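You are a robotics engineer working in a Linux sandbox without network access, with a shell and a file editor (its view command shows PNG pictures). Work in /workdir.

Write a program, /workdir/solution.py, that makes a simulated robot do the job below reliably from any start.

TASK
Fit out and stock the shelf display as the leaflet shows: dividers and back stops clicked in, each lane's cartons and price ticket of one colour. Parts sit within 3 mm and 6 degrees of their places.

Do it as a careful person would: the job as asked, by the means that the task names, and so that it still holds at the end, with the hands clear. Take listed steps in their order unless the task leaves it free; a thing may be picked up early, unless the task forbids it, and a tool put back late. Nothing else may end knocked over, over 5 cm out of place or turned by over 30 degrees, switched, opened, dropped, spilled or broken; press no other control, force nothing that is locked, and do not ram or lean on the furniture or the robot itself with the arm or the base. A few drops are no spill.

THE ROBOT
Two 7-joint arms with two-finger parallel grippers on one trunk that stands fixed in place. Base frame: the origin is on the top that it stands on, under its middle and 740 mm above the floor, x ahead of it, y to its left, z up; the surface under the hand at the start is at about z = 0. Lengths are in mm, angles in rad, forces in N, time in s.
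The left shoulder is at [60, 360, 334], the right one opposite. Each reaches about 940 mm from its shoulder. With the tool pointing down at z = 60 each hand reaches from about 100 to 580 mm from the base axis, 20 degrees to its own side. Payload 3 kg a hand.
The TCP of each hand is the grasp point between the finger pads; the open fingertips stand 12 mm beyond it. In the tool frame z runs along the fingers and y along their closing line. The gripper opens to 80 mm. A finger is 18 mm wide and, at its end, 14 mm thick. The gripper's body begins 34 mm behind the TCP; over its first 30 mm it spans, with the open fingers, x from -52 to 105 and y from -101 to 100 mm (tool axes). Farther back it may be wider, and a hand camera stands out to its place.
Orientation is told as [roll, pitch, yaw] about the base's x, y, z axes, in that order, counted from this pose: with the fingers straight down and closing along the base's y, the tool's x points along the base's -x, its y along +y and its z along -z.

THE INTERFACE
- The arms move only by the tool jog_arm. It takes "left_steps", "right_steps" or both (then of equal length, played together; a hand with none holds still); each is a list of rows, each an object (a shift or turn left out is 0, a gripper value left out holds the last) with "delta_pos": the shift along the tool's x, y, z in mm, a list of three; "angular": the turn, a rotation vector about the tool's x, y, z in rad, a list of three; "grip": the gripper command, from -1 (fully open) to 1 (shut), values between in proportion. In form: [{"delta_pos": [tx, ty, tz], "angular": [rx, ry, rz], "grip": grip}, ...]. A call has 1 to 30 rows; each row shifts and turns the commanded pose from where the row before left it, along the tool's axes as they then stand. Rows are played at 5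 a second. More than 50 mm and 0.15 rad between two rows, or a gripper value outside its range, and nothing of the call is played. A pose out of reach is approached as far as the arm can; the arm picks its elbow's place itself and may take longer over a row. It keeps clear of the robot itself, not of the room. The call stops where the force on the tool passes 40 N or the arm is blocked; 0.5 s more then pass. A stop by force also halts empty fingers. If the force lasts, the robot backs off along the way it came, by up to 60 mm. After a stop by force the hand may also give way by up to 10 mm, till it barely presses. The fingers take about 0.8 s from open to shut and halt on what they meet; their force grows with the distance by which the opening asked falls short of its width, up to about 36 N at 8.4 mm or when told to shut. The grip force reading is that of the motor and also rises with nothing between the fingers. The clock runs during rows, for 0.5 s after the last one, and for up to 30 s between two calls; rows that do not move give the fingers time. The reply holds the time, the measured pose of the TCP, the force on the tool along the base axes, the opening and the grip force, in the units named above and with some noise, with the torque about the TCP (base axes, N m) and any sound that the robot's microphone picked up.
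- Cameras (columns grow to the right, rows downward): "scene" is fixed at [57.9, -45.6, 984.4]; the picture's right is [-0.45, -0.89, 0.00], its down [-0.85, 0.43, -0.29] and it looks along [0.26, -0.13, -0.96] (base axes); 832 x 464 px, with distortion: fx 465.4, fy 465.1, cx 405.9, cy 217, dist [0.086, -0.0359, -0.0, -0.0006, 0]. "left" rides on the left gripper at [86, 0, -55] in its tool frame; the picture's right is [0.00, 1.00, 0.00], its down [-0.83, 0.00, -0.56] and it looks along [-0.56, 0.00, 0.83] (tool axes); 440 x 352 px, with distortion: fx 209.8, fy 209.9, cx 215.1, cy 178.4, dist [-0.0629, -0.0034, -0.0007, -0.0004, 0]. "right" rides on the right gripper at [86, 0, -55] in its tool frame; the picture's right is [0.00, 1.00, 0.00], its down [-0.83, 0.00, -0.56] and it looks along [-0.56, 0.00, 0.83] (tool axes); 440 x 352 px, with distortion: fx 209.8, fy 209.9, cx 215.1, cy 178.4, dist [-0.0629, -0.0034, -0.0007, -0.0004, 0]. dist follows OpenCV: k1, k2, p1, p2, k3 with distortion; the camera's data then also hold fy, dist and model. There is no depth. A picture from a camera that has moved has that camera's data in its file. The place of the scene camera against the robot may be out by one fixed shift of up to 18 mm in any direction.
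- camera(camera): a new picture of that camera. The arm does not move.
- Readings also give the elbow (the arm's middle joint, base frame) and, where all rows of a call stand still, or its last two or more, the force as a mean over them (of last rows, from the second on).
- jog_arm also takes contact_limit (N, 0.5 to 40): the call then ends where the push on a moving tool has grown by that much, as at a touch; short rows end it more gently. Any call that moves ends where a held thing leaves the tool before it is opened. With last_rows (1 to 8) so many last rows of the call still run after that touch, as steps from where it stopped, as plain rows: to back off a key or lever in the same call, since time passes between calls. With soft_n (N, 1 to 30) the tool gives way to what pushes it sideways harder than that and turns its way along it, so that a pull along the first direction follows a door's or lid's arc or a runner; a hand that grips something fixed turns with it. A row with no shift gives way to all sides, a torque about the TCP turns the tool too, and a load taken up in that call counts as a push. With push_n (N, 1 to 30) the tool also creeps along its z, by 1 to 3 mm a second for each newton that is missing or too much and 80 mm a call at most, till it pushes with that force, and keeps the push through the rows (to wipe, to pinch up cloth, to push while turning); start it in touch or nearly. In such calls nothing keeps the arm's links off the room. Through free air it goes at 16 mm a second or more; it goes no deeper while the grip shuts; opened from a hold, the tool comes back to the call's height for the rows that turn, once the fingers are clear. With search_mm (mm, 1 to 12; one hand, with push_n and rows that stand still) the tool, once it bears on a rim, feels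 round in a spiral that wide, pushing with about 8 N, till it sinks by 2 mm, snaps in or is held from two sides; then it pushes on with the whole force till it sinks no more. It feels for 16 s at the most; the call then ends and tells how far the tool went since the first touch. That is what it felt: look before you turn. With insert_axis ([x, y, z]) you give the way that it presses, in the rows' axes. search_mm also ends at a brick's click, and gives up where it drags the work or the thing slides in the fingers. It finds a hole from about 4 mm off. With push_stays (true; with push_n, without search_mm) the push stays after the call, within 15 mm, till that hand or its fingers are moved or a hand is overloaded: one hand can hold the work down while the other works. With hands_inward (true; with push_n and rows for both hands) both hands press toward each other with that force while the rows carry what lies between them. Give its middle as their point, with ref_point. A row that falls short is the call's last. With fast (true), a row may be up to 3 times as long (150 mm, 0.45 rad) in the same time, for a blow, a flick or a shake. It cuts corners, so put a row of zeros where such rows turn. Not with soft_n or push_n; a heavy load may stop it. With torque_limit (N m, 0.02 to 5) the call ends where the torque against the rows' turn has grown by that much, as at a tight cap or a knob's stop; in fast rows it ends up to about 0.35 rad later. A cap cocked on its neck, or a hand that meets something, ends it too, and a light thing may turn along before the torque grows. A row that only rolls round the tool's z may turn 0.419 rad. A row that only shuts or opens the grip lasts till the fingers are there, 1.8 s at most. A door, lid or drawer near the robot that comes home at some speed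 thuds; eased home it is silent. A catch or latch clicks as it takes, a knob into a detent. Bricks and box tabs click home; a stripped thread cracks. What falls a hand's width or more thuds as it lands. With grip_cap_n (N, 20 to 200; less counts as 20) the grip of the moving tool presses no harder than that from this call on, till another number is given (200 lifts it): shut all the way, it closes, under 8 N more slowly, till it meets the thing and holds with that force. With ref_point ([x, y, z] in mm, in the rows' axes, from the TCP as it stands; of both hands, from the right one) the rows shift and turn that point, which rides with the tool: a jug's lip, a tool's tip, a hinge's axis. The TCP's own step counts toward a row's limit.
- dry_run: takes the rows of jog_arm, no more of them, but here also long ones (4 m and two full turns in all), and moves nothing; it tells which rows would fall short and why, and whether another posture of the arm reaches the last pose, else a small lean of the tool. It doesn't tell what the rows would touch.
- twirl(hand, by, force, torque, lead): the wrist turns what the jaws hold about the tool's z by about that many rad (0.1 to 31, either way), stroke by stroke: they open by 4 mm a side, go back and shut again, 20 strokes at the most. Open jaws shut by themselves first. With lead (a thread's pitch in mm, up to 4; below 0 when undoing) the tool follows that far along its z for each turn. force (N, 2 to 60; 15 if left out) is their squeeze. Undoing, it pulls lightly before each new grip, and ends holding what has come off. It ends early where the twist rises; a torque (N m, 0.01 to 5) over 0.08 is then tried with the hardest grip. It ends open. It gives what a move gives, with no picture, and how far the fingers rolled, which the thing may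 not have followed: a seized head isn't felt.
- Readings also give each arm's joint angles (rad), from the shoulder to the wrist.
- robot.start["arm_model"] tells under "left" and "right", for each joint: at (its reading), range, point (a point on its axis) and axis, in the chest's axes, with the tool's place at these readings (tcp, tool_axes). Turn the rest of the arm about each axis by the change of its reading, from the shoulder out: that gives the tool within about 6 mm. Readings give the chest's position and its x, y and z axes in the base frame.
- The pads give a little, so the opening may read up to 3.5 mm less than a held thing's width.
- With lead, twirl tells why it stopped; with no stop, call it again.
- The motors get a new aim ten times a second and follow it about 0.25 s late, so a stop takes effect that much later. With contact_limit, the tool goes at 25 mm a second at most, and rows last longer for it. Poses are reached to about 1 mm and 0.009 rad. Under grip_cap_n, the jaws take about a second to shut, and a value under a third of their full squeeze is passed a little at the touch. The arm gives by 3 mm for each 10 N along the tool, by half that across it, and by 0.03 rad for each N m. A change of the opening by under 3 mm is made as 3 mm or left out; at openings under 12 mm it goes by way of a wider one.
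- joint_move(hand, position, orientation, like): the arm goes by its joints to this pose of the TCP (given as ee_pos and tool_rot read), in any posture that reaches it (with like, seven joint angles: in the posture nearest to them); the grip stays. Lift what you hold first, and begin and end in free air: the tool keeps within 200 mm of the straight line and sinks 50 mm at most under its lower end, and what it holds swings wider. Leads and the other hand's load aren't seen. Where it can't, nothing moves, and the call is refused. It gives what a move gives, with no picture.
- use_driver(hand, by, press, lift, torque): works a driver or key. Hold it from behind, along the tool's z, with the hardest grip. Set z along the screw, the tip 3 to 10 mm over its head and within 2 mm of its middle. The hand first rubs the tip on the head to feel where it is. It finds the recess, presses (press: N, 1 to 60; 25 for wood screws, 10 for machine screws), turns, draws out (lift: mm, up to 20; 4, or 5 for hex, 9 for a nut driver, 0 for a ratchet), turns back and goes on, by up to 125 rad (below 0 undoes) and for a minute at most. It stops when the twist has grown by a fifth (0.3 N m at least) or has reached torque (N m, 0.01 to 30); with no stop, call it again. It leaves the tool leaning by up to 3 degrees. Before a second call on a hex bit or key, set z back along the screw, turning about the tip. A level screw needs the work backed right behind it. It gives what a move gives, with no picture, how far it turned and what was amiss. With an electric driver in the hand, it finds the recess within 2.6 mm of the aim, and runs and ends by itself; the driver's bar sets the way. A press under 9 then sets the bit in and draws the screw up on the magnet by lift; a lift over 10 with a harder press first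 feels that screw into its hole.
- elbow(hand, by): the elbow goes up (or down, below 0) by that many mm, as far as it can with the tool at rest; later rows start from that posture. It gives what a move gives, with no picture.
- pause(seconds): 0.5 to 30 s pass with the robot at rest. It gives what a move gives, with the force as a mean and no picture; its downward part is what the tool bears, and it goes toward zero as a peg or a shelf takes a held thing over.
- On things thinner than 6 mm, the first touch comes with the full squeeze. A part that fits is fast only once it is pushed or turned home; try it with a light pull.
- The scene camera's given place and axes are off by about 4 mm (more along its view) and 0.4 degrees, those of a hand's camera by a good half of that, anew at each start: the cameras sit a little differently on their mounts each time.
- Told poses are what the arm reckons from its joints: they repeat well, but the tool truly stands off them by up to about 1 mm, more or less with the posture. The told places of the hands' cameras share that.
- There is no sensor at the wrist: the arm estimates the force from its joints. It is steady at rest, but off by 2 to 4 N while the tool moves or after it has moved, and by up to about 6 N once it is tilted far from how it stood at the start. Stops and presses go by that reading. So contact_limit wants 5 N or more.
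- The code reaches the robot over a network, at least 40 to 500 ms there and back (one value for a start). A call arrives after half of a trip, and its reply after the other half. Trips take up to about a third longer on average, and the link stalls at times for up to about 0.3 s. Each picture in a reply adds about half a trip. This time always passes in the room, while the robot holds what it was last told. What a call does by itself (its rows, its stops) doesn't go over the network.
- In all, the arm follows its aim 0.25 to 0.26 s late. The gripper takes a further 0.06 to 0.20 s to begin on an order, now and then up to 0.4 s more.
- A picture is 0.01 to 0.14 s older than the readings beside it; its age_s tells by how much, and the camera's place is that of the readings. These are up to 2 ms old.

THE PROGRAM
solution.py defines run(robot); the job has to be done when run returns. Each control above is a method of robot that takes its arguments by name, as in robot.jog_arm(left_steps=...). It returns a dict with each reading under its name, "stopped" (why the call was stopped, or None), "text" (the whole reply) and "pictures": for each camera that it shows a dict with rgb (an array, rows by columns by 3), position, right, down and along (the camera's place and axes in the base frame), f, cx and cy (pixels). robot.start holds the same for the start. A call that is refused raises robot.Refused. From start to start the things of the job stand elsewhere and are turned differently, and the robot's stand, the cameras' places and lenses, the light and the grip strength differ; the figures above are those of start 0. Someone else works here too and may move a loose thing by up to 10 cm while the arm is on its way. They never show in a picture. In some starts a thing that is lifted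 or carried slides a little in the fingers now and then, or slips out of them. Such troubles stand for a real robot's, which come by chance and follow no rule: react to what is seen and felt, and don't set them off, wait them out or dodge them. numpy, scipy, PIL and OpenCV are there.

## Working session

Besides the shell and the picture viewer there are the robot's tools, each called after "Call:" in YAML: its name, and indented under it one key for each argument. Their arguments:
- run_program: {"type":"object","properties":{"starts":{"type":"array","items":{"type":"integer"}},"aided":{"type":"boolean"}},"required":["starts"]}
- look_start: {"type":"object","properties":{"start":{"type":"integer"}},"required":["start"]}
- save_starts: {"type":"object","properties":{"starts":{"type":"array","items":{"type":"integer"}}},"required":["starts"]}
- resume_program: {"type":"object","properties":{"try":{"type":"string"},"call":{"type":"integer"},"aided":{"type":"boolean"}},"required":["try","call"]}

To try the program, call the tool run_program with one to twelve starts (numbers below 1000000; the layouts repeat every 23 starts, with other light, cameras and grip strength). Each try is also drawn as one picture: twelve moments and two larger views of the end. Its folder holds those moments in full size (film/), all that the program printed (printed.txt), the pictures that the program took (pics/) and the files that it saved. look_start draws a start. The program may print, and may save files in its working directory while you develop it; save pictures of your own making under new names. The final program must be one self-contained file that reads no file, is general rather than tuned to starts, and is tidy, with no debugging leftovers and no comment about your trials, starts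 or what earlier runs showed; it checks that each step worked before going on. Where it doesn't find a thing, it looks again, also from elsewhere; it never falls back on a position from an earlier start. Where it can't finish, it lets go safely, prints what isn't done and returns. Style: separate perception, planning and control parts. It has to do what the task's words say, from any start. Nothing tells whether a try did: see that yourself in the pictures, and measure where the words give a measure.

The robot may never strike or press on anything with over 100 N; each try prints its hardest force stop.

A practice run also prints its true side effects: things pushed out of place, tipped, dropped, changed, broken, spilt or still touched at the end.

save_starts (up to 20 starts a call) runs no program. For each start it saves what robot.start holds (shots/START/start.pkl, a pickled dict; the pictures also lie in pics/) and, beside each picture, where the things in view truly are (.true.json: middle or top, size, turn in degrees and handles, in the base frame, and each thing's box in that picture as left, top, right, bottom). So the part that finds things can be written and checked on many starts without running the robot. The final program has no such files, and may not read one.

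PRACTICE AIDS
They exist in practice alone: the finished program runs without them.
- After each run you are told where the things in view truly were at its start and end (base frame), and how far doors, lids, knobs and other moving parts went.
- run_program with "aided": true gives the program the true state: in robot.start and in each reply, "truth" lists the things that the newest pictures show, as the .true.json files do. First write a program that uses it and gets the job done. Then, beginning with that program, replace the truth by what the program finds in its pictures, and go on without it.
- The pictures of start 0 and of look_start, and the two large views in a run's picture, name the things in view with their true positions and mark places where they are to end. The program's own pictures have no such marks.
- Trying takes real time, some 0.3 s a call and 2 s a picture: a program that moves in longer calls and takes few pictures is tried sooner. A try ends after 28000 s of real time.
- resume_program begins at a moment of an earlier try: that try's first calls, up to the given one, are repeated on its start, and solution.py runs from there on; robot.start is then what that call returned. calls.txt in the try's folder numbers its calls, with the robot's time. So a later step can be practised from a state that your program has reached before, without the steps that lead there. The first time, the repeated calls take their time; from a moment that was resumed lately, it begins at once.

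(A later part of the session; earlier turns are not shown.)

```bash
cd /workdir; cat src/g_routes.py src/g_tasks.py src/h_rig.py
```

```text
# =============================================================================
# PLANNING: from where a part is to its place, by way of regrasps if need be
# =============================================================================

USUAL_COST = 1.3  # of an access
REGRASP_COST = 4.0
MISHAP_COST = 2.0
STAND_OFF = 70.0  # how far a hand stands back from the other before and after a handover


@dataclass
class Handover:
    """Where a part is passed on in the air, with the postures of the giving hand and of the one that stands off."""
    where: np.ndarray
    giver: np.ndarray
    taker: np.ndarray
    cost: float


@dataclass
class Carry:
    """A part's way from one station to another: in one grasp, or from hand to hand."""
    cost: float
    source: Station
    take: Access
    target: Station
    leave: Access
    handover: Handover = None


@dataclass
class Hold:
    """A part in a hand: its pose in the tool's frame, the grasp in which it was taken, and where it is to go."""
    part: Part
    hand: str
    pose: np.ndarray
    grasp: Grasp
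    target: Station
    tries: int = 0

    def boxes(self):
        return self.part.kind.boxes.at(self.pose)

    def true_grasp(self):
        return Grasp(inverse(self.pose), self.grasp.width, self.grasp.cost, self.grasp.firm)


def cheapest(trials, limit=np.inf):
    """Each trial yields rising costs and at last its plan; the cheapest goes on, and those far on are favoured."""
    queue = [(0.0, 0, k, trial) for k, trial in enumerate(trials)]
    while queue:
        _, stage, k, trial = heapq.heappop(queue)
        found = next(trial, np.inf)
        if not isinstance(found, float):
            return found
        if found < limit:
            heapq.heappush(queue, (found - 0.25 * stage, stage + 1, k, trial))
    return None


def accesses(cost, ends):
    """A trial of the accesses (station, hand, grasp, taking), quick checks first; returns the cost and the accesses."""
    costs, found = [USUAL_COST] * len(ends), []
    yield cost + sum(costs)
    for k, (station, hand, grasp, taking) in enumerate(ends):
        costs[k] = float(station.least_cost(hand, grasp, taking))
        yield cost + sum(costs)
    for k, (station, hand, grasp, _) in enumerate(ends):
        found.append(station.access(hand, grasp))
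        costs[k] = float(found[-1].cost) if found[-1] else np.inf
        yield cost + sum(costs)
    return cost + sum(costs), found


def direct_trial(source, target, hand, grasp, backward):
    order = -1 if backward else 1
    ends = [(source, hand, grasp, True), (target, hand, grasp, False)]
    cost = grasp.cost + target.cost + MISHAP_COST * source.part.mishaps[hand, grasp]
    cost, found = yield from accesses(cost, ends[::order])
    take, leave = found[::order]
    yield Carry(cost, source, take, target, leave)


def backed(tool, distance):
    return tool @ pose(-distance * Z)


@functools.cache
def handover_room(given, taken):
    """The least gap between two hands that pass a part on in these grasps."""
    giver, taker = (hand_boxes(grasp.width + 14) for grasp in (given, taken))
    return min(min(giver.at(given.tool).gap(taker.at(backed(taken.tool, back))),
                   giver.at(backed(given.tool, back)).gap(taker.at(taken.tool))) for back in (0, 15, 35, STAND_OFF))


def find_handover(place, kind, hand, given, taken):
    """A handover from `hand` to the other, low over the bench, with both tools slanting down toward the part."""
    obstacles = place.room(TALLEST_PART)
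    ahead, toward = given.tool[:3, 2], taken.tool[:3, 2]
    across = unit(ahead - toward) * (1 if hand == "right" else -1)
    up = -unit(ahead + toward)
    level = np.array([np.cross(across, up), across, up])
    hands = Boxes.joined(hand_boxes(grasp.width + 14).at(grasp.tool) for grasp in (given, taken)) + kind.boxes
    found = []
    for (x, y), yaw, tilt in itertools.product(((400, 0), (400, -120), (330, -50)), (0, 0.5, -0.5), (0, 0.4, -0.4)):
        where = pose((x, y, 0), rot_z(yaw) @ rot_y(tilt) @ level)
        where = shifted(where, (TALLEST_PART + HEADROOM + 10 - hands.at(where).corners()[..., 2].min()) * Z)
        giving, taking = where @ given.tool, where @ taken.tool
        if hands.at(where).gap(obstacles) < 25:
            continue
        givers, first = Space(hand, obstacles, PARKED).rated_postures([backed(giving, STAND_OFF), giving], margin=15)
        if len(givers):
            takers, second = Space(other_hand(hand), obstacles, givers[0]).rated_postures(
                spaced([taking, backed(taking, STAND_OFF)], 35), near_work=True, margin=15)
            if len(takers):
                found.append(Handover(where, givers[0], takers[0], first[0] + second[0]))
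                if found[-1].cost < 2:
                    break
    return min(found, key=lambda handover: handover.cost, default=None)


def passed_trial(place, source, target, hand, given, taken):
    ends = [(source, hand, given, True), (target, other_hand(hand), taken, False)]
    cost = REGRASP_COST + given.cost + taken.cost + target.cost + MISHAP_COST * source.part.mishaps[hand, given]
    cost, (take, leave) = yield from accesses(cost + 1.0, ends)
    handover = handover_room(given, taken) > 6 and find_handover(place, source.part.kind, hand, given, taken)
    if handover:
        yield cost + handover.cost / 2 - 1.0
        yield Carry(cost + handover.cost / 2 - 1.0, source, take, target, leave, handover)


def best_carry(place, source, targets, limit=np.inf, backward=False):
    """The cheapest carry to any of the targets. A part that lies may go from hand to hand, which sets it upright."""
    grasps = [grasp for grasp in GRASPS[source.part.kind] if (source.where @ grasp.tool)[2, 2] < -0.45]
    trials = [direct_trial(source, target, hand, grasp, backward) for target in targets for grasp in grasps
              for hand in HANDS]
    if not is_upright(source.where):
        upright = [grasp for grasp in GRASPS[source.part.kind] if grasp.firm and grasp.cost < 1.2]
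        trials += [passed_trial(place, source, target, hand, given, taken) for target in targets for given in grasps
                   for taken in upright if is_upright(target.where) and given.tool[:3, 2] @ taken.tool[:3, 2] < 0.3
                   for hand in HANDS]
    return cheapest(trials, limit)


def best_access(station, taking, limit=np.inf):
    def trial(hand, grasp):
        _, (access,) = yield from accesses(grasp.cost, [(station, hand, grasp, taking)])
        yield access

    return cheapest((trial(hand, grasp) for grasp in GRASPS[station.part.kind] for hand in HANDS), limit)


def is_vacant(place, part, where):
    """Whether no other loose part stands where this one would."""
    others = Boxes.joined(other.boxes() for other in place.parts if other is not part and not other.seat)
    return part.kind.boxes.at(where).gap(others) > 0


def seat_stations(place, part, seat):
    return [Station(place, part, place.base @ seat.pose @ like, 0.3 * k, seat, part.kind.rim)
            for k, like in enumerate(part.kind.likenesses) if is_vacant(place, part, place.base @ seat.pose)]


def bench_spots(place, part, count, away=()):
    """Free spots on the bench with the most room round them, preferring those that both hands reach."""
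    spots = grid_of(np.arange(160, place.ahead - 110, 15.0), np.arange(place.right + 120, place.left(), 15.0), [8.0])
    around = place.room()[1:] + place.things([part], fine=False) + FOOT_ROOM
    room = around.distance(spots).min(-1) - part.kind.size[:2].max() / 2
    reach = np.array([np.linalg.norm((spots - SHOULDER[hand])[:, :2], axis=1) for hand in HANDS])
    awkward = (np.maximum(reach - 680, 0) + np.maximum(290 - reach, 0)).clip(0, 150).sum(0)
    merit = np.where(room > 20, np.minimum(room, 70) - 0.3 * awkward, -np.inf)
    for point in away:
        merit[np.linalg.norm((spots - point)[:, :2], axis=1) < 170] = -np.inf
    found = []
    while len(found) < count and merit.max(initial=-np.inf) > -np.inf:
        found.append(spots[merit.argmax(), :2])
        merit[np.linalg.norm(spots[:, :2] - found[-1], axis=1) < 100] = -np.inf
    return found


def bench_stations(place, part, rest, count, away=()):
    """Spots on the bench for a part that rests on one of its faces."""
    rest = shifted(rest, -apply(rest, part.kind.middle) * (1, 1, 0))
    return [Station(place, part, flat_pose(*spot, yaw) @ rest) for spot in bench_spots(place, part, count, away)
            for yaw in np.arange(0, 2 * np.pi / len(part.kind.likenesses), np.pi / 4)]


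def resting_stations(place, part):
    """Where a part can wait between two carries."""
    kind = part.kind
    lying = [] if is_upright(part.pose) else bench_stations(place, part, kind.rest_of(part.pose), 2)
    if kind in (CARTON, STOP):
        return lying + bench_stations(place, part, np.eye(4), 4)
    clips = [Station(place, part, where @ stand @ like, 1.0, rim=CLIP_HEIGHT) for holder, where in place.holders()
             for held, stand in holder.poses() if held.size[:2].min() == kind.size[:2].min() for like in kind.likenesses]
    slots = [Station(place, part, place.base @ seat.pose @ like, rim=TICKET.rim) for seat in place.open_seats(SEATS)
             if kind in (FENCE, TICKET) and seat.kind is TICKET for like in kind.likenesses]
    return lying + [station for station in clips + slots if is_vacant(place, part, station.where)
                    and (part not in place.parts or misplacement(kind, station.where, part.pose)[0] > 10)]


def waypoints(place, part, targets, limit=np.inf):
    """Ever more resting stations from which a part gets on to the targets: in one carry, then in two."""
    waiting, ends = resting_stations(place, part), list(targets)
    for _ in range(2):
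        onward = [(rest, best_carry(place, rest, ends, limit - REGRASP_COST - 2, backward=True)) for rest in waiting]
        waiting = [rest for rest, carry in onward if not carry]
        for rest, carry in onward:
            if carry:
                rest.cost += REGRASP_COST + carry.cost
                ends.append(rest)
        yield ends[len(targets):]


def route(place, part, seat, limit=np.inf):
    """The first carry of a part's cheapest way to its seat, with the cost of the whole way; None if there is none."""
    source, targets = Station(place, part, part.pose), seat_stations(place, part, seat)
    best = best_carry(place, source, targets, limit)
    limit = best.cost if best else limit
    if limit > REGRASP_COST + 5 and best_access(source, True) and any(best_access(end, False) for end in targets):
        for rests in waypoints(place, part, targets, limit):
            best = best_carry(place, source, rests, limit) or best
            if best:
                break
    return best


# =============================================================================
# PLANNING: what to do next
# =============================================================================

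LONGEST_DRAG, WIDEST_TURN = 42.0, 0.35  # the base stays well within 5 cm and 30 degrees of how it stood
DRAG_RADIUS = 106.0  # the mean lever of the base's friction on the bench


def next_carry(place, seats):
    """The next carry toward filling the seats: for the first seat that can be served, with the handiest part."""
    for seat in seats:
        best = None
        for part in place.candidates(seat):
            best = route(place, part, seat, best.cost if best else np.inf) or best
        if best:
            return best
    for seat in seats:
        for part in place.candidates(seat):
            carry = clearing_carry(place, part, seat)
            if carry:
                return carry
    return None


def way_to_leave(place, hold):
    """A station and an access for a part as it is now held: its target if possible, else anywhere safe."""
    part, target, grasp = hold.part, hold.target, hold.true_grasp()

    def planned():
        where = target.where if target.on_base is None else place.base @ target.on_base
        return [Station(place, part, where @ like, 0.0, target.seat, target.rim) for like in part.kind.likenesses
                if hold.tries < 4 and is_vacant(place, part, where)]

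    def laid_down():
        poses = [pose(turn=rot_z(yaw) @ TOOL_DOWN) @ hold.pose for yaw in np.arange(8) * np.pi / 4]
        return [Station(place, part, shifted(where, (*spot, -part.kind.boxes.at(where).corners()[..., 2].min())))
                for spot in bench_spots(place, part, 3) for where in poses]

    def trial(station):
        _, (access,) = yield from accesses(station.cost, [(station, hold.hand, grasp, False)])
        yield station, access

    for stations in (planned, lambda: resting_stations(place, part) if hold.tries < 7 else [], laid_down):
        found = cheapest(map(trial, stations()))
        if found:
            return found
    return None


def clearing_carry(place, part, seat):
    """A carry that takes a loose part out of the way between another part and its seat."""
    points = [part.middle(), apply(place.base @ seat.pose, part.kind.middle)]

    def distance(other):
        return min(np.linalg.norm(other.middle() - point) for point in points)

    near = sorted((other for other in place.parts if other is not part and not other.seat
                   and other.kind in (CARTON, STOP) and distance(other) < 190), key=distance)
    if near and route(place.without(near), part, seat):
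        culprits = (other for other in near if route(place.without([other]), part, seat))
        for other in itertools.chain(culprits, near):
            spots = bench_stations(place, other, other.kind.rest_of(other.pose), 4, points)
            carry = best_carry(place, Station(place, other, other.pose), spots)
            if carry:
                return carry
    return None


def early_carry(place, seats, later_seats):
    """A carry that rescues a part for later seats, if filling these seats would leave no room to take it."""
    later = place.filled(seats)
    for seat in later_seats:
        for part in later.candidates(seat):
            bare = later.without([other for other in later.parts if other.kind is CARTON and not other.seat
                                  and other is not part])
            near = BASE_BULK.at(place.base).distance(part.middle()).min() < 150
            if part.kind is seats[0].kind or not near or best_access(Station(bare, part, part.pose), True, 7.0):
                continue
            for rests in waypoints(later, part, seat_stations(bare, part, seat)):
                rests = [Station(place, part, rest.where, rest.cost, rim=rest.rim) for rest in rests
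                         if is_vacant(place, part, rest.where) and rest.on_base is None]
                carry = best_carry(place, Station(place, part, part.pose), rests)
                if carry:
                    return carry
    return None


def crampedness(base):
    """By how many mm the seats of a base at this pose stand too near to an arm's foot for an easy reach."""
    points = apply(base, [seat.pose[:3, 3] for seat in SEATS])
    distance = np.min([np.linalg.norm((points - SHOULDER[hand])[:, :2], axis=1) for hand in HANDS], 0)
    return np.linalg.norm(np.maximum([205 + 25 * (seat.pose[1, 3] < -30) for seat in SEATS] - distance, 0))


def dragged(base, point, shift, steps=10):
    """The poses that the base slides through when one of its points is drawn along a straight line."""
    poses = [base]
    for _ in range(steps):
        lever = poses[-1][:3, :3] @ point * (1, 1, 0)
        turn = np.cross(lever, shift / steps) / (DRAG_RADIUS ** 2 + lever @ lever)
        poses.append(moved(poses[-1], np.concatenate([shift / steps, turn]), apply(poses[-1], point)))
    return poses


def base_drag(place, home):
    """A grasp on the base, and the poses through which to slide it clear of an arm's foot; None if that won't help."""
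    around = place.room()[1:] + place.without([], base=True).things()
    room = min(BASE_BOXES[:1].at(place.base).gap(around), 6.0) - 0.5
    options = []
    for (kind, spot), heading, length in itertools.product(HANDLES, np.arange(24) * np.pi / 12, range(20, 81, 10)):
        poses = dragged(place.base, spot[:3, 3], length * rot_z(heading) @ X)
        distance, angle = apart(home, poses[-1])
        if distance < LONGEST_DRAG and angle < WIDEST_TURN:
            options.append((crampedness(poses[-1]) + 0.1 * length + 20 * angle, kind, spot, poses))
    for cost, kind, spot, poses in sorted(options, key=lambda option: option[0]):
        if cost > crampedness(place.base) - 15:
            break
        if min(BASE_BOXES[:1].at(where).gap(around) for where in poses[2::2]) > room:
            handle, after = Part(kind, kind.colours[0], place.base @ spot), copy.copy(place)
            after.base = poses[-1]
            carry = best_carry(place, Station(place, handle, handle.pose), [Station(after, handle, after.base @ spot)], 6.0)
            if carry:
                return carry, poses
    return None


# =============================================================================
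# CONTROL: the robot's calls
# =============================================================================

class Setback(Exception):
    """A step did not work out; the job goes on from what it knows, after a new look at `point` if that is given."""

    def __init__(self, what, point=None):
        super().__init__(what)
        self.point = point


class Rig:
    """The robot's controls in terms of poses, with its latest readings."""

    def __init__(self, robot):
        self.robot, self.reply = robot, robot.start
        self.aim = {hand: self.tool(hand) for hand in HANDS}
        self.told_mount = {hand: inverse(self.tool(hand)) @ View(robot.start["pictures"][hand]).camera
                           for hand in HANDS}
        self.mount = dict(self.told_mount)
        self.snaps = 0

    def _call(self, control, **arguments):
        reply = getattr(self.robot, control)(**arguments)
        self.snaps += sum(line.startswith("heard") and "snap" in line for line in reply.get("text", "").splitlines())
        return reply

    def joints(self, hand):
        return np.array(self.reply[hand + "_joint angles"], float)

    def tool(self, hand):
        turn = Rotation.from_euler("xyz", self.reply[hand + "_tool_rot"]).as_matrix() @ TOOL_DOWN
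        return pose(self.reply[hand + "_ee_pos"], turn)

    def opening(self, hand):
        return float(self.reply[hand + "_finger_gap"])

    def force(self, hand):
        return np.array(self.reply[hand + "_force"], float)

    def view(self, hand, picture):
        view = View(picture, hand, self.opening(hand), {side: self.joints(side) for side in HANDS})
        view.tool = view.camera @ inverse(self.told_mount[hand])
        view.mount_at(self.mount[hand])
        return view

    def look(self, hand):
        return self.view(hand, self._call("camera", camera=hand)["pictures"][hand])

    def hop(self, hand, joints):
        """A short move by the joints; tells whether the robot took it on."""
        tool = tool_pose(hand, joints)
        angles = Rotation.from_matrix(tool[:3, :3] @ TOOL_DOWN).as_euler("xyz")
        try:
            self.reply = self._call("joint_move", hand=hand, position=tool[:3, 3].tolist(),
                                    orientation=angles.tolist(), like=joints.tolist())
        except self.robot.Refused:
            return False
        self.aim[hand] = self.tool(hand) if self.reply["stopped"] else tool
        if self.reply["stopped"]:
            raise Setback(f"the {hand} arm was {self.reply['stopped']}", self.aim[hand][:3, 3])
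        return True

    def jog(self, hand, *tools, step=10.0, rest=0, **limits):
        """Moves the tool along straight lines by `step` mm a row, and tells whether it got there."""
        chain = spaced([self.aim[hand], *tools], step)
        chain += chain[-1:] * rest
        for first in range(0, len(chain) - 1, 30):
            some = chain[first:first + 31]
            self.reply = self._call("jog_arm", **{hand + "_steps": rows_along(some)}, **limits)
            self.aim[hand] = some[-1]
            if self.reply["stopped"] or "push_n" in limits:
                here = self.tool(hand)
                on_line = "row's line" in (self.reply["stopped"] or "")
                self.aim[hand] = min(spaced(some, 0.2), key=lambda tool: apart(tool, here)[0]) if on_line else here
            if self.reply["stopped"]:
                return False
        return True

    def corrected(self, hand, tool):
        """What to aim at to reach a tool pose, given by how much the arm now lags behind its aim."""
        aim, here = self.aim[hand], self.tool(hand)
        return pose(tool[:3, 3] + aim[:3, 3] - here[:3, 3], aim[:3, :3] @ here[:3, :3].T @ tool[:3, :3])

    def set_fingers(self, hand, opening, **limits):
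        command = float(np.clip(1 - 2 * opening / FULL_OPENING, -1, 1))
        self.reply = self._call("jog_arm", **{hand + "_steps": [{"grip": command}]}, **limits)


def rows_along(tools):
    changes = [inverse(a) @ b for a, b in zip(tools, tools[1:])]
    return [{"delta_pos": change[:3, 3].tolist(), "angular": rotvec_of(change[:3, :3]).tolist()} for change in changes]
```

```bash
cd /workdir; cat src/i_arms.py src/k_handler.py
```

```text
# =============================================================================
# CONTROL: moving through free space and looking round
# =============================================================================

SURVEY_HEIGHT = 410.0
LONGEST_HOP = 520.0


class Arms:
    """Moves one arm at a time round what is known of the workplace."""

    def __init__(self, rig, place):
        self.rig, self.place = rig, place
        self.hold = None
        self.rng = np.random.default_rng(0)

    def load(self):
        """The boxes of the part that a hand holds."""
        return self.hold.boxes().at(self.rig.tool(self.hold.hand)) if self.hold else Boxes()

    def space(self, hand, height=TALLEST_PART, other=None):
        """The room for an arm that is to stay above a height."""
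        obstacles, load = self.place.room(height) + self.place.things(fine=False), None
        if self.hold and self.hold.hand == hand:
            load = spheres_round(self.hold.boxes())
        elif other is None:
            obstacles += self.load()
        return Space(hand, obstacles, self.rig.joints(other_hand(hand)) if other is None else other, load)

    def go(self, hand, joints):
        """Goes to a posture, keeping above the parts as far as the way's two ends allow."""
        space, ends = self.space(hand), np.array([self.rig.joints(hand), joints])
        lowest = (sphere_places(hand, ends, space.load)[..., 2] - space.radius)[:, space.link >= 2].min()
        way = self.space(hand, np.clip(lowest - 15, 0, TALLEST_PART)).way(*ends, self.rng)
        if way is None:
            raise Setback(f"the {hand} arm finds no free way")
        for goal in way:
            start = self.rig.joints(hand)
            count = int(np.ceil(np.linalg.norm((goal - start) * JOINT_SWEEP) / LONGEST_HOP))
            for k in range(count):
                self._hop(hand, start + (goal - start) * (k + 1) / count)

    def _hop(self, hand, joints, halvings=2):
        if not self.rig.hop(hand, joints):
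            if not halvings:
                raise Setback(f"a move of the {hand} arm was refused")
            self._hop(hand, (self.rig.joints(hand) + joints) / 2, halvings - 1)
            self._hop(hand, joints, halvings - 1)

    def rise(self, hand, height):
        """Draws the hand straight up, as far as that is within easy reach."""
        tool, joints = self.rig.aim[hand], self.rig.joints(hand)
        for _ in range(int(np.ceil((height - tool[2, 3]) / 20))):
            joints, reached = follow(hand, joints, shifted(tool, 20 * Z))
            if not reached or limit_margin(joints) < 0.03:
                break
            tool = shifted(tool, 20 * Z)
        if tool is not self.rig.aim[hand]:
            self.rig.jog(hand, tool, step=20)

    def park(self, hand):
        if np.abs(self.rig.joints(hand) - PARKED).max() > 0.15:
            self.rise(hand, TALLEST_PART + 50)
            self.go(hand, PARKED)

    def look_from(self, hands, cameras):
        """A picture from the first of the camera poses that one of the hands can take, or None."""
        spaces = [self.space(hand, other=PARKED) for hand in hands]
        for camera, space in itertools.product(cameras, spaces):
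            hand = space.hand
            joints, cost = space.rated_postures([camera @ inverse(self.rig.mount[hand])], margin=15)
            if len(joints) and cost[0] < 4:
                self.park(other_hand(hand))
                self.rise(hand, TALLEST_PART + 50)
                effort = np.linalg.norm((joints - self.rig.joints(hand)) * JOINT_SWEEP, axis=1) / 1000
                self.go(hand, joints[np.argmin(cost + effort)])
                return self.rig.look(hand)
        return None

    def look_round(self, point, distance, headings, hands=None):
        """Pictures of a point from several sides."""
        hands = hands or nearest_hands(point[1])
        views = [self.look_from(hands, cameras_round(point, distance, heading)) for heading in headings]
        return [view for view in views if view]

    def sweep(self, columns):
        """Pictures of the bench from high up: along each column from the near side and from the far side."""
        views = []
        for hand in HANDS:
            mine = [y for y in columns if nearest_hands(y)[0] == hand]
            for x, y, heading in [(250, y, 0.0) for y in mine] + [(540, y, np.pi) for y in mine[::-1]]:
                cameras = [camera_pose((x + shift, y, SURVEY_HEIGHT), heading + turn, 0.35)
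                           for shift in (0, 50, -50) for turn in (0, 0.4, -0.4)]
                views.append(self.look_from([hand], cameras))
        return [view for view in views if view]


def nearest_hands(y):
    return HANDS if y > -60 else HANDS[::-1]


# =============================================================================
# CONTROL: taking, passing on and leaving parts
# =============================================================================

TOUCH = 8.0  # N
GENTLE_GRIP, FULL_GRIP = 20, 200
NEIGHBOURHOOD = 190.0  # parts this near to the work are checked before the hand goes down


class Handler:
    """Handles the parts, looking before each step and checking after it."""

    def __init__(self, arms, watch):
        self.arms, self.watch, self.rig, self.place = arms, watch, arms.rig, arms.place
        self.way_down = {}

    def carry(self, carry):
        part, take = carry.source.part, carry.take
        self._grip(carry.source, take, lambda views, doubt: self._locate(part, views, doubt))
        held = squared(inverse(self.rig.tool(take.hand)) @ part.pose, take.grasp)
        self.arms.hold = Hold(part, take.hand, held, take.grasp, carry.target)
        self.place.parts.remove(part)
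        self._lift()
        if carry.handover:
            self._pass_on(carry.handover, carry.leave)
        self.leave(carry.target, carry.leave)

    def drag(self, carry, poses):
        """Slides the base through the poses."""
        def locate(views, doubt):
            return self._locate_base(views, doubt) @ carry.source.on_base

        hand, start = carry.take.hand, poses[0]
        self._grip(carry.source, carry.take, locate)
        grip = inverse(start) @ self.rig.aim[hand]
        self.rig.jog(hand, *[where @ grip for where in poses[1:]], step=3)
        self.rig.jog(hand, rest=3, soft_n=3)
        self.place.move_base(self.rig.tool(hand) @ inverse(grip))
        self.rig.set_fingers(hand, carry.leave.opening)
        self.way_down[hand] = carry.leave.tools
        self.withdraw()
        self._locate_base([self.rig.look(hand)], 8.0)

    def leave(self, station, access):
        """Puts the held part down, or into its socket or clip."""
        hold, hand = self.arms.hold, access.hand
        hold.tries += 1
        self._arrive(access)
        view, where = self._look_to_leave(station, 6.0)
        self._check_surroundings(view, where)
        if np.any(np.array(apart(where @ inverse(hold.pose), access.tools[-1])) > (3.0, 0.04)):
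            raise Setback(f"the {hold.part.name} needs another way down")
        tools = moved_along(access.tools, where @ inverse(hold.pose))
        upper, lower = cut_at_hover(tools, hand_boxes(hold.grasp.width) + hold.boxes(), self.place.things(), 6.5)
        self._come_down(hand, upper)
        view, where = self._look_to_leave(station, 2.5)
        tools = moved_along(upper[-1:] + lower, where @ inverse(hold.pose))
        if not self._insert(tools, station):
            hold.part.mishaps[hand, hold.grasp] += 1
            raise Setback(f"the {hold.part.name} did not go home")
        self.rig.set_fingers(hand, access.opening)
        self.arms.hold = None
        self.place.note(hold.part, shifted(where, (station.where[2, 3] - where[2, 3]) * Z), station.seat)
        self.withdraw(upper[-1][2, 3])
        self._check_left(hold.part, where, self.rig.look(hand))
        self.withdraw()

    def withdraw(self, height=np.inf):
        """Takes each hand back up the way it came, at first straight up; it stays below `height` if that is given."""
        for hand, tools in list(self.way_down.items()):
            here = self.rig.aim[hand]
            above = [tool for tool in tools[::-1] if here[2, 3] + 2 < tool[2, 3] <= height + 0.1]
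            if above:
                first = shifted(here, min(above[0][2, 3] - here[2, 3], 25) * Z)
                self.rig.jog(hand, first, step=5, contact_limit=25)
                self.rig.jog(hand, *above)
            if height == np.inf:
                del self.way_down[hand]

    def check_hold(self):
        """Notes it if the held part has slipped out."""
        hold = self.arms.hold
        if hold and not self._is_gripping(hold.hand, hold.grasp):
            hold.part.pose = self.rig.tool(hold.hand) @ hold.pose
            self.place.lose(hold.part)
            self.arms.hold = None
            raise Setback(f"the {hold.part.name} slipped out of the fingers", hold.part.middle())

    def _is_gripping(self, hand, grasp):
        return max(grasp.width - 4.0, 1.0) < self.rig.opening(hand) < grasp.width + 2.5

    def _arrive(self, access):
        hand = access.hand
        self.arms.park(other_hand(hand))
        effort = np.linalg.norm((access.joints - self.rig.joints(hand)) * JOINT_SWEEP, axis=1) / 4000
        self.arms.go(hand, access.joints[np.argmin(access.costs + effort)])

    def _come_down(self, hand, tools):
        self.way_down[hand] = tools
        if not self.rig.jog(hand, *tools[1:], step=5, contact_limit=1.5 * TOUCH):
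            raise Setback(f"the {hand} hand was stopped on its way down", self.rig.tool(hand)[:3, 3])

    def _lower(self, hand, tools):
        """Follows the poses in short stages that make up for the arm's lag; tells whether nothing was touched."""
        return all(self.rig.jog(hand, self.rig.corrected(hand, tool), step=4, contact_limit=TOUCH)
                   for tool in spaced(tools, 14))

    def _locate(self, part, views, doubt):
        found = self.watch.locate(part, views, doubt)
        if found.match < FOUND:
            raise Setback(f"the {part.name} is not seen where it was", part.middle())
        part.pose = found.pose
        return found.pose

    def _locate_base(self, views, doubt):
        where = self.watch.locate_base(views, doubt, self.arms.load())
        if where is None:
            raise Setback("the base is not seen where it was", self.place.base[:3, 3])
        return where

    def _check_surroundings(self, view, where):
        def is_near(part):
            return np.linalg.norm(part.middle() - where[:3, 3]) < NEIGHBOURHOOD

        near = [part for part in self.place.parts if part.kind in (CARTON, STOP) and not part.seat and is_near(part)]
        for part in self.watch.review([view], near, self.arms.load()):
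            if is_near(part):
                raise Setback(f"the {part.name} has moved", part.middle())

    def _grip(self, station, access, locate):
        """Goes down to a thing, locating it on the way, and shuts the fingers on it."""
        hand, part = access.hand, station.part
        self.rig.set_fingers(hand, access.opening, grip_cap_n=GENTLE_GRIP if part.kind in (CARTON, TICKET) else FULL_GRIP)
        self._arrive(access)
        views = [self.rig.look(hand)]
        self._check_surroundings(views[0], station.where)
        goal = locate(views, 5.0) @ access.grasp.tool
        if np.any(np.array(apart(goal, access.tools[-1])) > (4.0, 0.08)):
            raise Setback(f"the {part.name} needs another grasp")
        upper, lower = cut_at_hover(moved_along(access.tools, goal), hand_boxes(access.opening), self.place.things(), 8.5)
        self._come_down(hand, upper)
        views.append(self.rig.look(hand))
        goal = locate(views, 3.0) @ access.grasp.tool
        self._lower(hand, moved_along(upper[-1:] + lower, goal))
        reached = apart(self.rig.tool(hand), goal)[0] < 3.5
        if reached:
            self.rig.set_fingers(hand, 0)
        if not (reached and self._is_gripping(hand, access.grasp)):
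            self.rig.set_fingers(hand, access.opening)
            part.mishaps[hand, access.grasp] += 1
            raise Setback(f"the fingers missed the {part.name}", part.middle())

    def _lift(self):
        hold = self.arms.hold
        free = self.rig.jog(hold.hand, shifted(self.rig.aim[hold.hand], 12 * Z), step=3, contact_limit=2 * TOUCH)
        self.check_hold()
        if not free:
            self.rig.set_fingers(hold.hand, hold.grasp.width + 2 * TAKING_PLAY)
            self.arms.hold = None
            self.place.note(hold.part, hold.part.pose)
            hold.part.mishaps[hold.hand, hold.grasp] += 1
            raise Setback(f"the {hold.part.name} does not come free", hold.part.middle())
        self.withdraw()
        self.check_hold()

    def _pass_on(self, handover, access):
        hold, grasp = self.arms.hold, access.grasp
        giver, taker = hold.hand, access.hand
        self.arms.go(giver, handover.giver)
        self.check_hold()
        hold.pose = self.watch.locate_held(hold.part, hold.pose, self.rig.look(giver))
        if handover_room(hold.true_grasp(), grasp) < 3:
            raise Setback(f"the {hold.part.name} cannot be passed on as it is held")
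        self.rig.set_fingers(taker, grasp.width + 14, grip_cap_n=GENTLE_GRIP)
        self.arms.go(taker, handover.taker)
        stand_off = self.rig.aim[taker]
        where = self.rig.tool(giver) @ hold.pose
        for back in (STAND_OFF, 28):
            self.rig.jog(taker, backed(where @ grasp.tool, back), step=4, contact_limit=TOUCH)
            giving = hand_boxes(hold.grasp.width).at(self.rig.tool(giver))
            where = self.watch.locate_offered(hold.part, where, self.rig.look(taker), giving)
        reached = self._lower(taker, [backed(where @ grasp.tool, back) for back in (28, 0)])
        if reached:
            self.rig.set_fingers(taker, 0, grip_cap_n=GENTLE_GRIP if hold.part.kind in (CARTON, TICKET) else FULL_GRIP)
        if not (reached and self._is_gripping(taker, grasp)):
            self.rig.set_fingers(taker, grasp.width + 14)
            self.rig.jog(taker, stand_off, step=5)
            hold.part.mishaps[giver, hold.grasp] += 1
            raise Setback(f"the {taker} hand missed the {hold.part.name}")
        self.rig.set_fingers(giver, hold.grasp.width + 14)
        self.arms.hold = Hold(hold.part, taker, squared(inverse(self.rig.tool(taker)) @ where, grasp), grasp, hold.target)
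        self.rig.jog(giver, backed(self.rig.aim[giver], STAND_OFF), step=5, contact_limit=2 * TOUCH)
        self.check_hold()

    def _look_to_leave(self, station, doubt):
        """A picture, and where it shows the held part's place; how the part is held is measured anew."""
        hold = self.arms.hold
        self.check_hold()
        view = self.rig.look(hold.hand)
        hold.pose = self.watch.locate_held(hold.part, hold.pose, view)
        return view, station.where if station.on_base is None else self._locate_base([view], doubt) @ station.on_base

    def _insert(self, tools, station):
        """Lowers the held part along the tool poses and presses it home; tells whether it got there."""
        hand, goal, snaps = self.arms.hold.hand, tools[-1], self.rig.snaps
        clicks = bool(station.seat) and station.part.kind.clicks

        def height():
            return self.rig.tool(hand)[2, 3] - goal[2, 3]

        def is_home():
            return self.rig.snaps > snaps if clicks else height() < 1.3

        over = [shifted(goal, (station.rim + lift) * Z) for lift in (4.5, 1.5)]
        if self._lower(hand, [tool for tool in tools if tool[2, 3] > over[0][2, 3]] + over):
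            self.rig.jog(hand, self.rig.corrected(hand, shifted(goal, -2 * Z)), step=2, contact_limit=TOUCH)
        for force in ((10, 18, 28) if clicks else (8, 10)) if station.rim else ():
            if not is_home() and height() < station.rim + 1.5:
                search = {"search_mm": 3} if height() > station.rim - 2.5 else {}
                self.rig.jog(hand, rest=10, push_n=force, insert_axis=(-goal[2, :3]).tolist(), **search)
        self.check_hold()
        return is_home() or height() < (0.7 if clicks else 1.3 if station.rim else 3.0)

    def _check_left(self, part, where, view):
        """Makes sure that a part has stayed where it was put."""
        found = self.watch.locate(part, [view], 3.0, free=True)
        if found.match < FOUND or np.any(np.array(misplacement(part.kind, where, found.pose)) > (2.5, 0.07)):
            raise Setback(f"the {part.name} is not seen to stand as it was put", part.middle())


def squared(held, grasp):
    """A part's pose in the tool's frame once the pads have turned it square and centred it."""
    k = np.abs(held[1, :3]).argmax()
    sine = np.cross(held[:3, k] * np.sign(held[1, k]), Y)
    held = pose(turn=rot_of(unit(sine) * np.arcsin(np.linalg.norm(sine)))) @ held
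    return shifted(held, -apply(held, grasp.tool[:3, 3])[1] * Y)


def moved_along(tools, goal):
    """The tool poses, all shifted and turned on the spot as the last one is to reach the goal."""
    shift, turn = goal[:3, 3] - tools[-1][:3, 3], goal[:3, :3] @ tools[-1][:3, :3].T
    return [pose(tool[:3, 3] + shift, turn @ tool[:3, :3]) for tool in tools]


def cut_at_hover(tools, body, things, room):
    """A way down in two parts, cut where the body first comes within `room` of the things."""
    for k, ends in enumerate(zip(tools, tools[1:]), 1):
        chain = spaced(ends, 3)
        for hover, tool in zip(chain, chain[1:]):
            if body.at(tool).gap(things) < room:
                return tools[:k] + [hover], tools[k:]
    return tools, tools[-1:]
```

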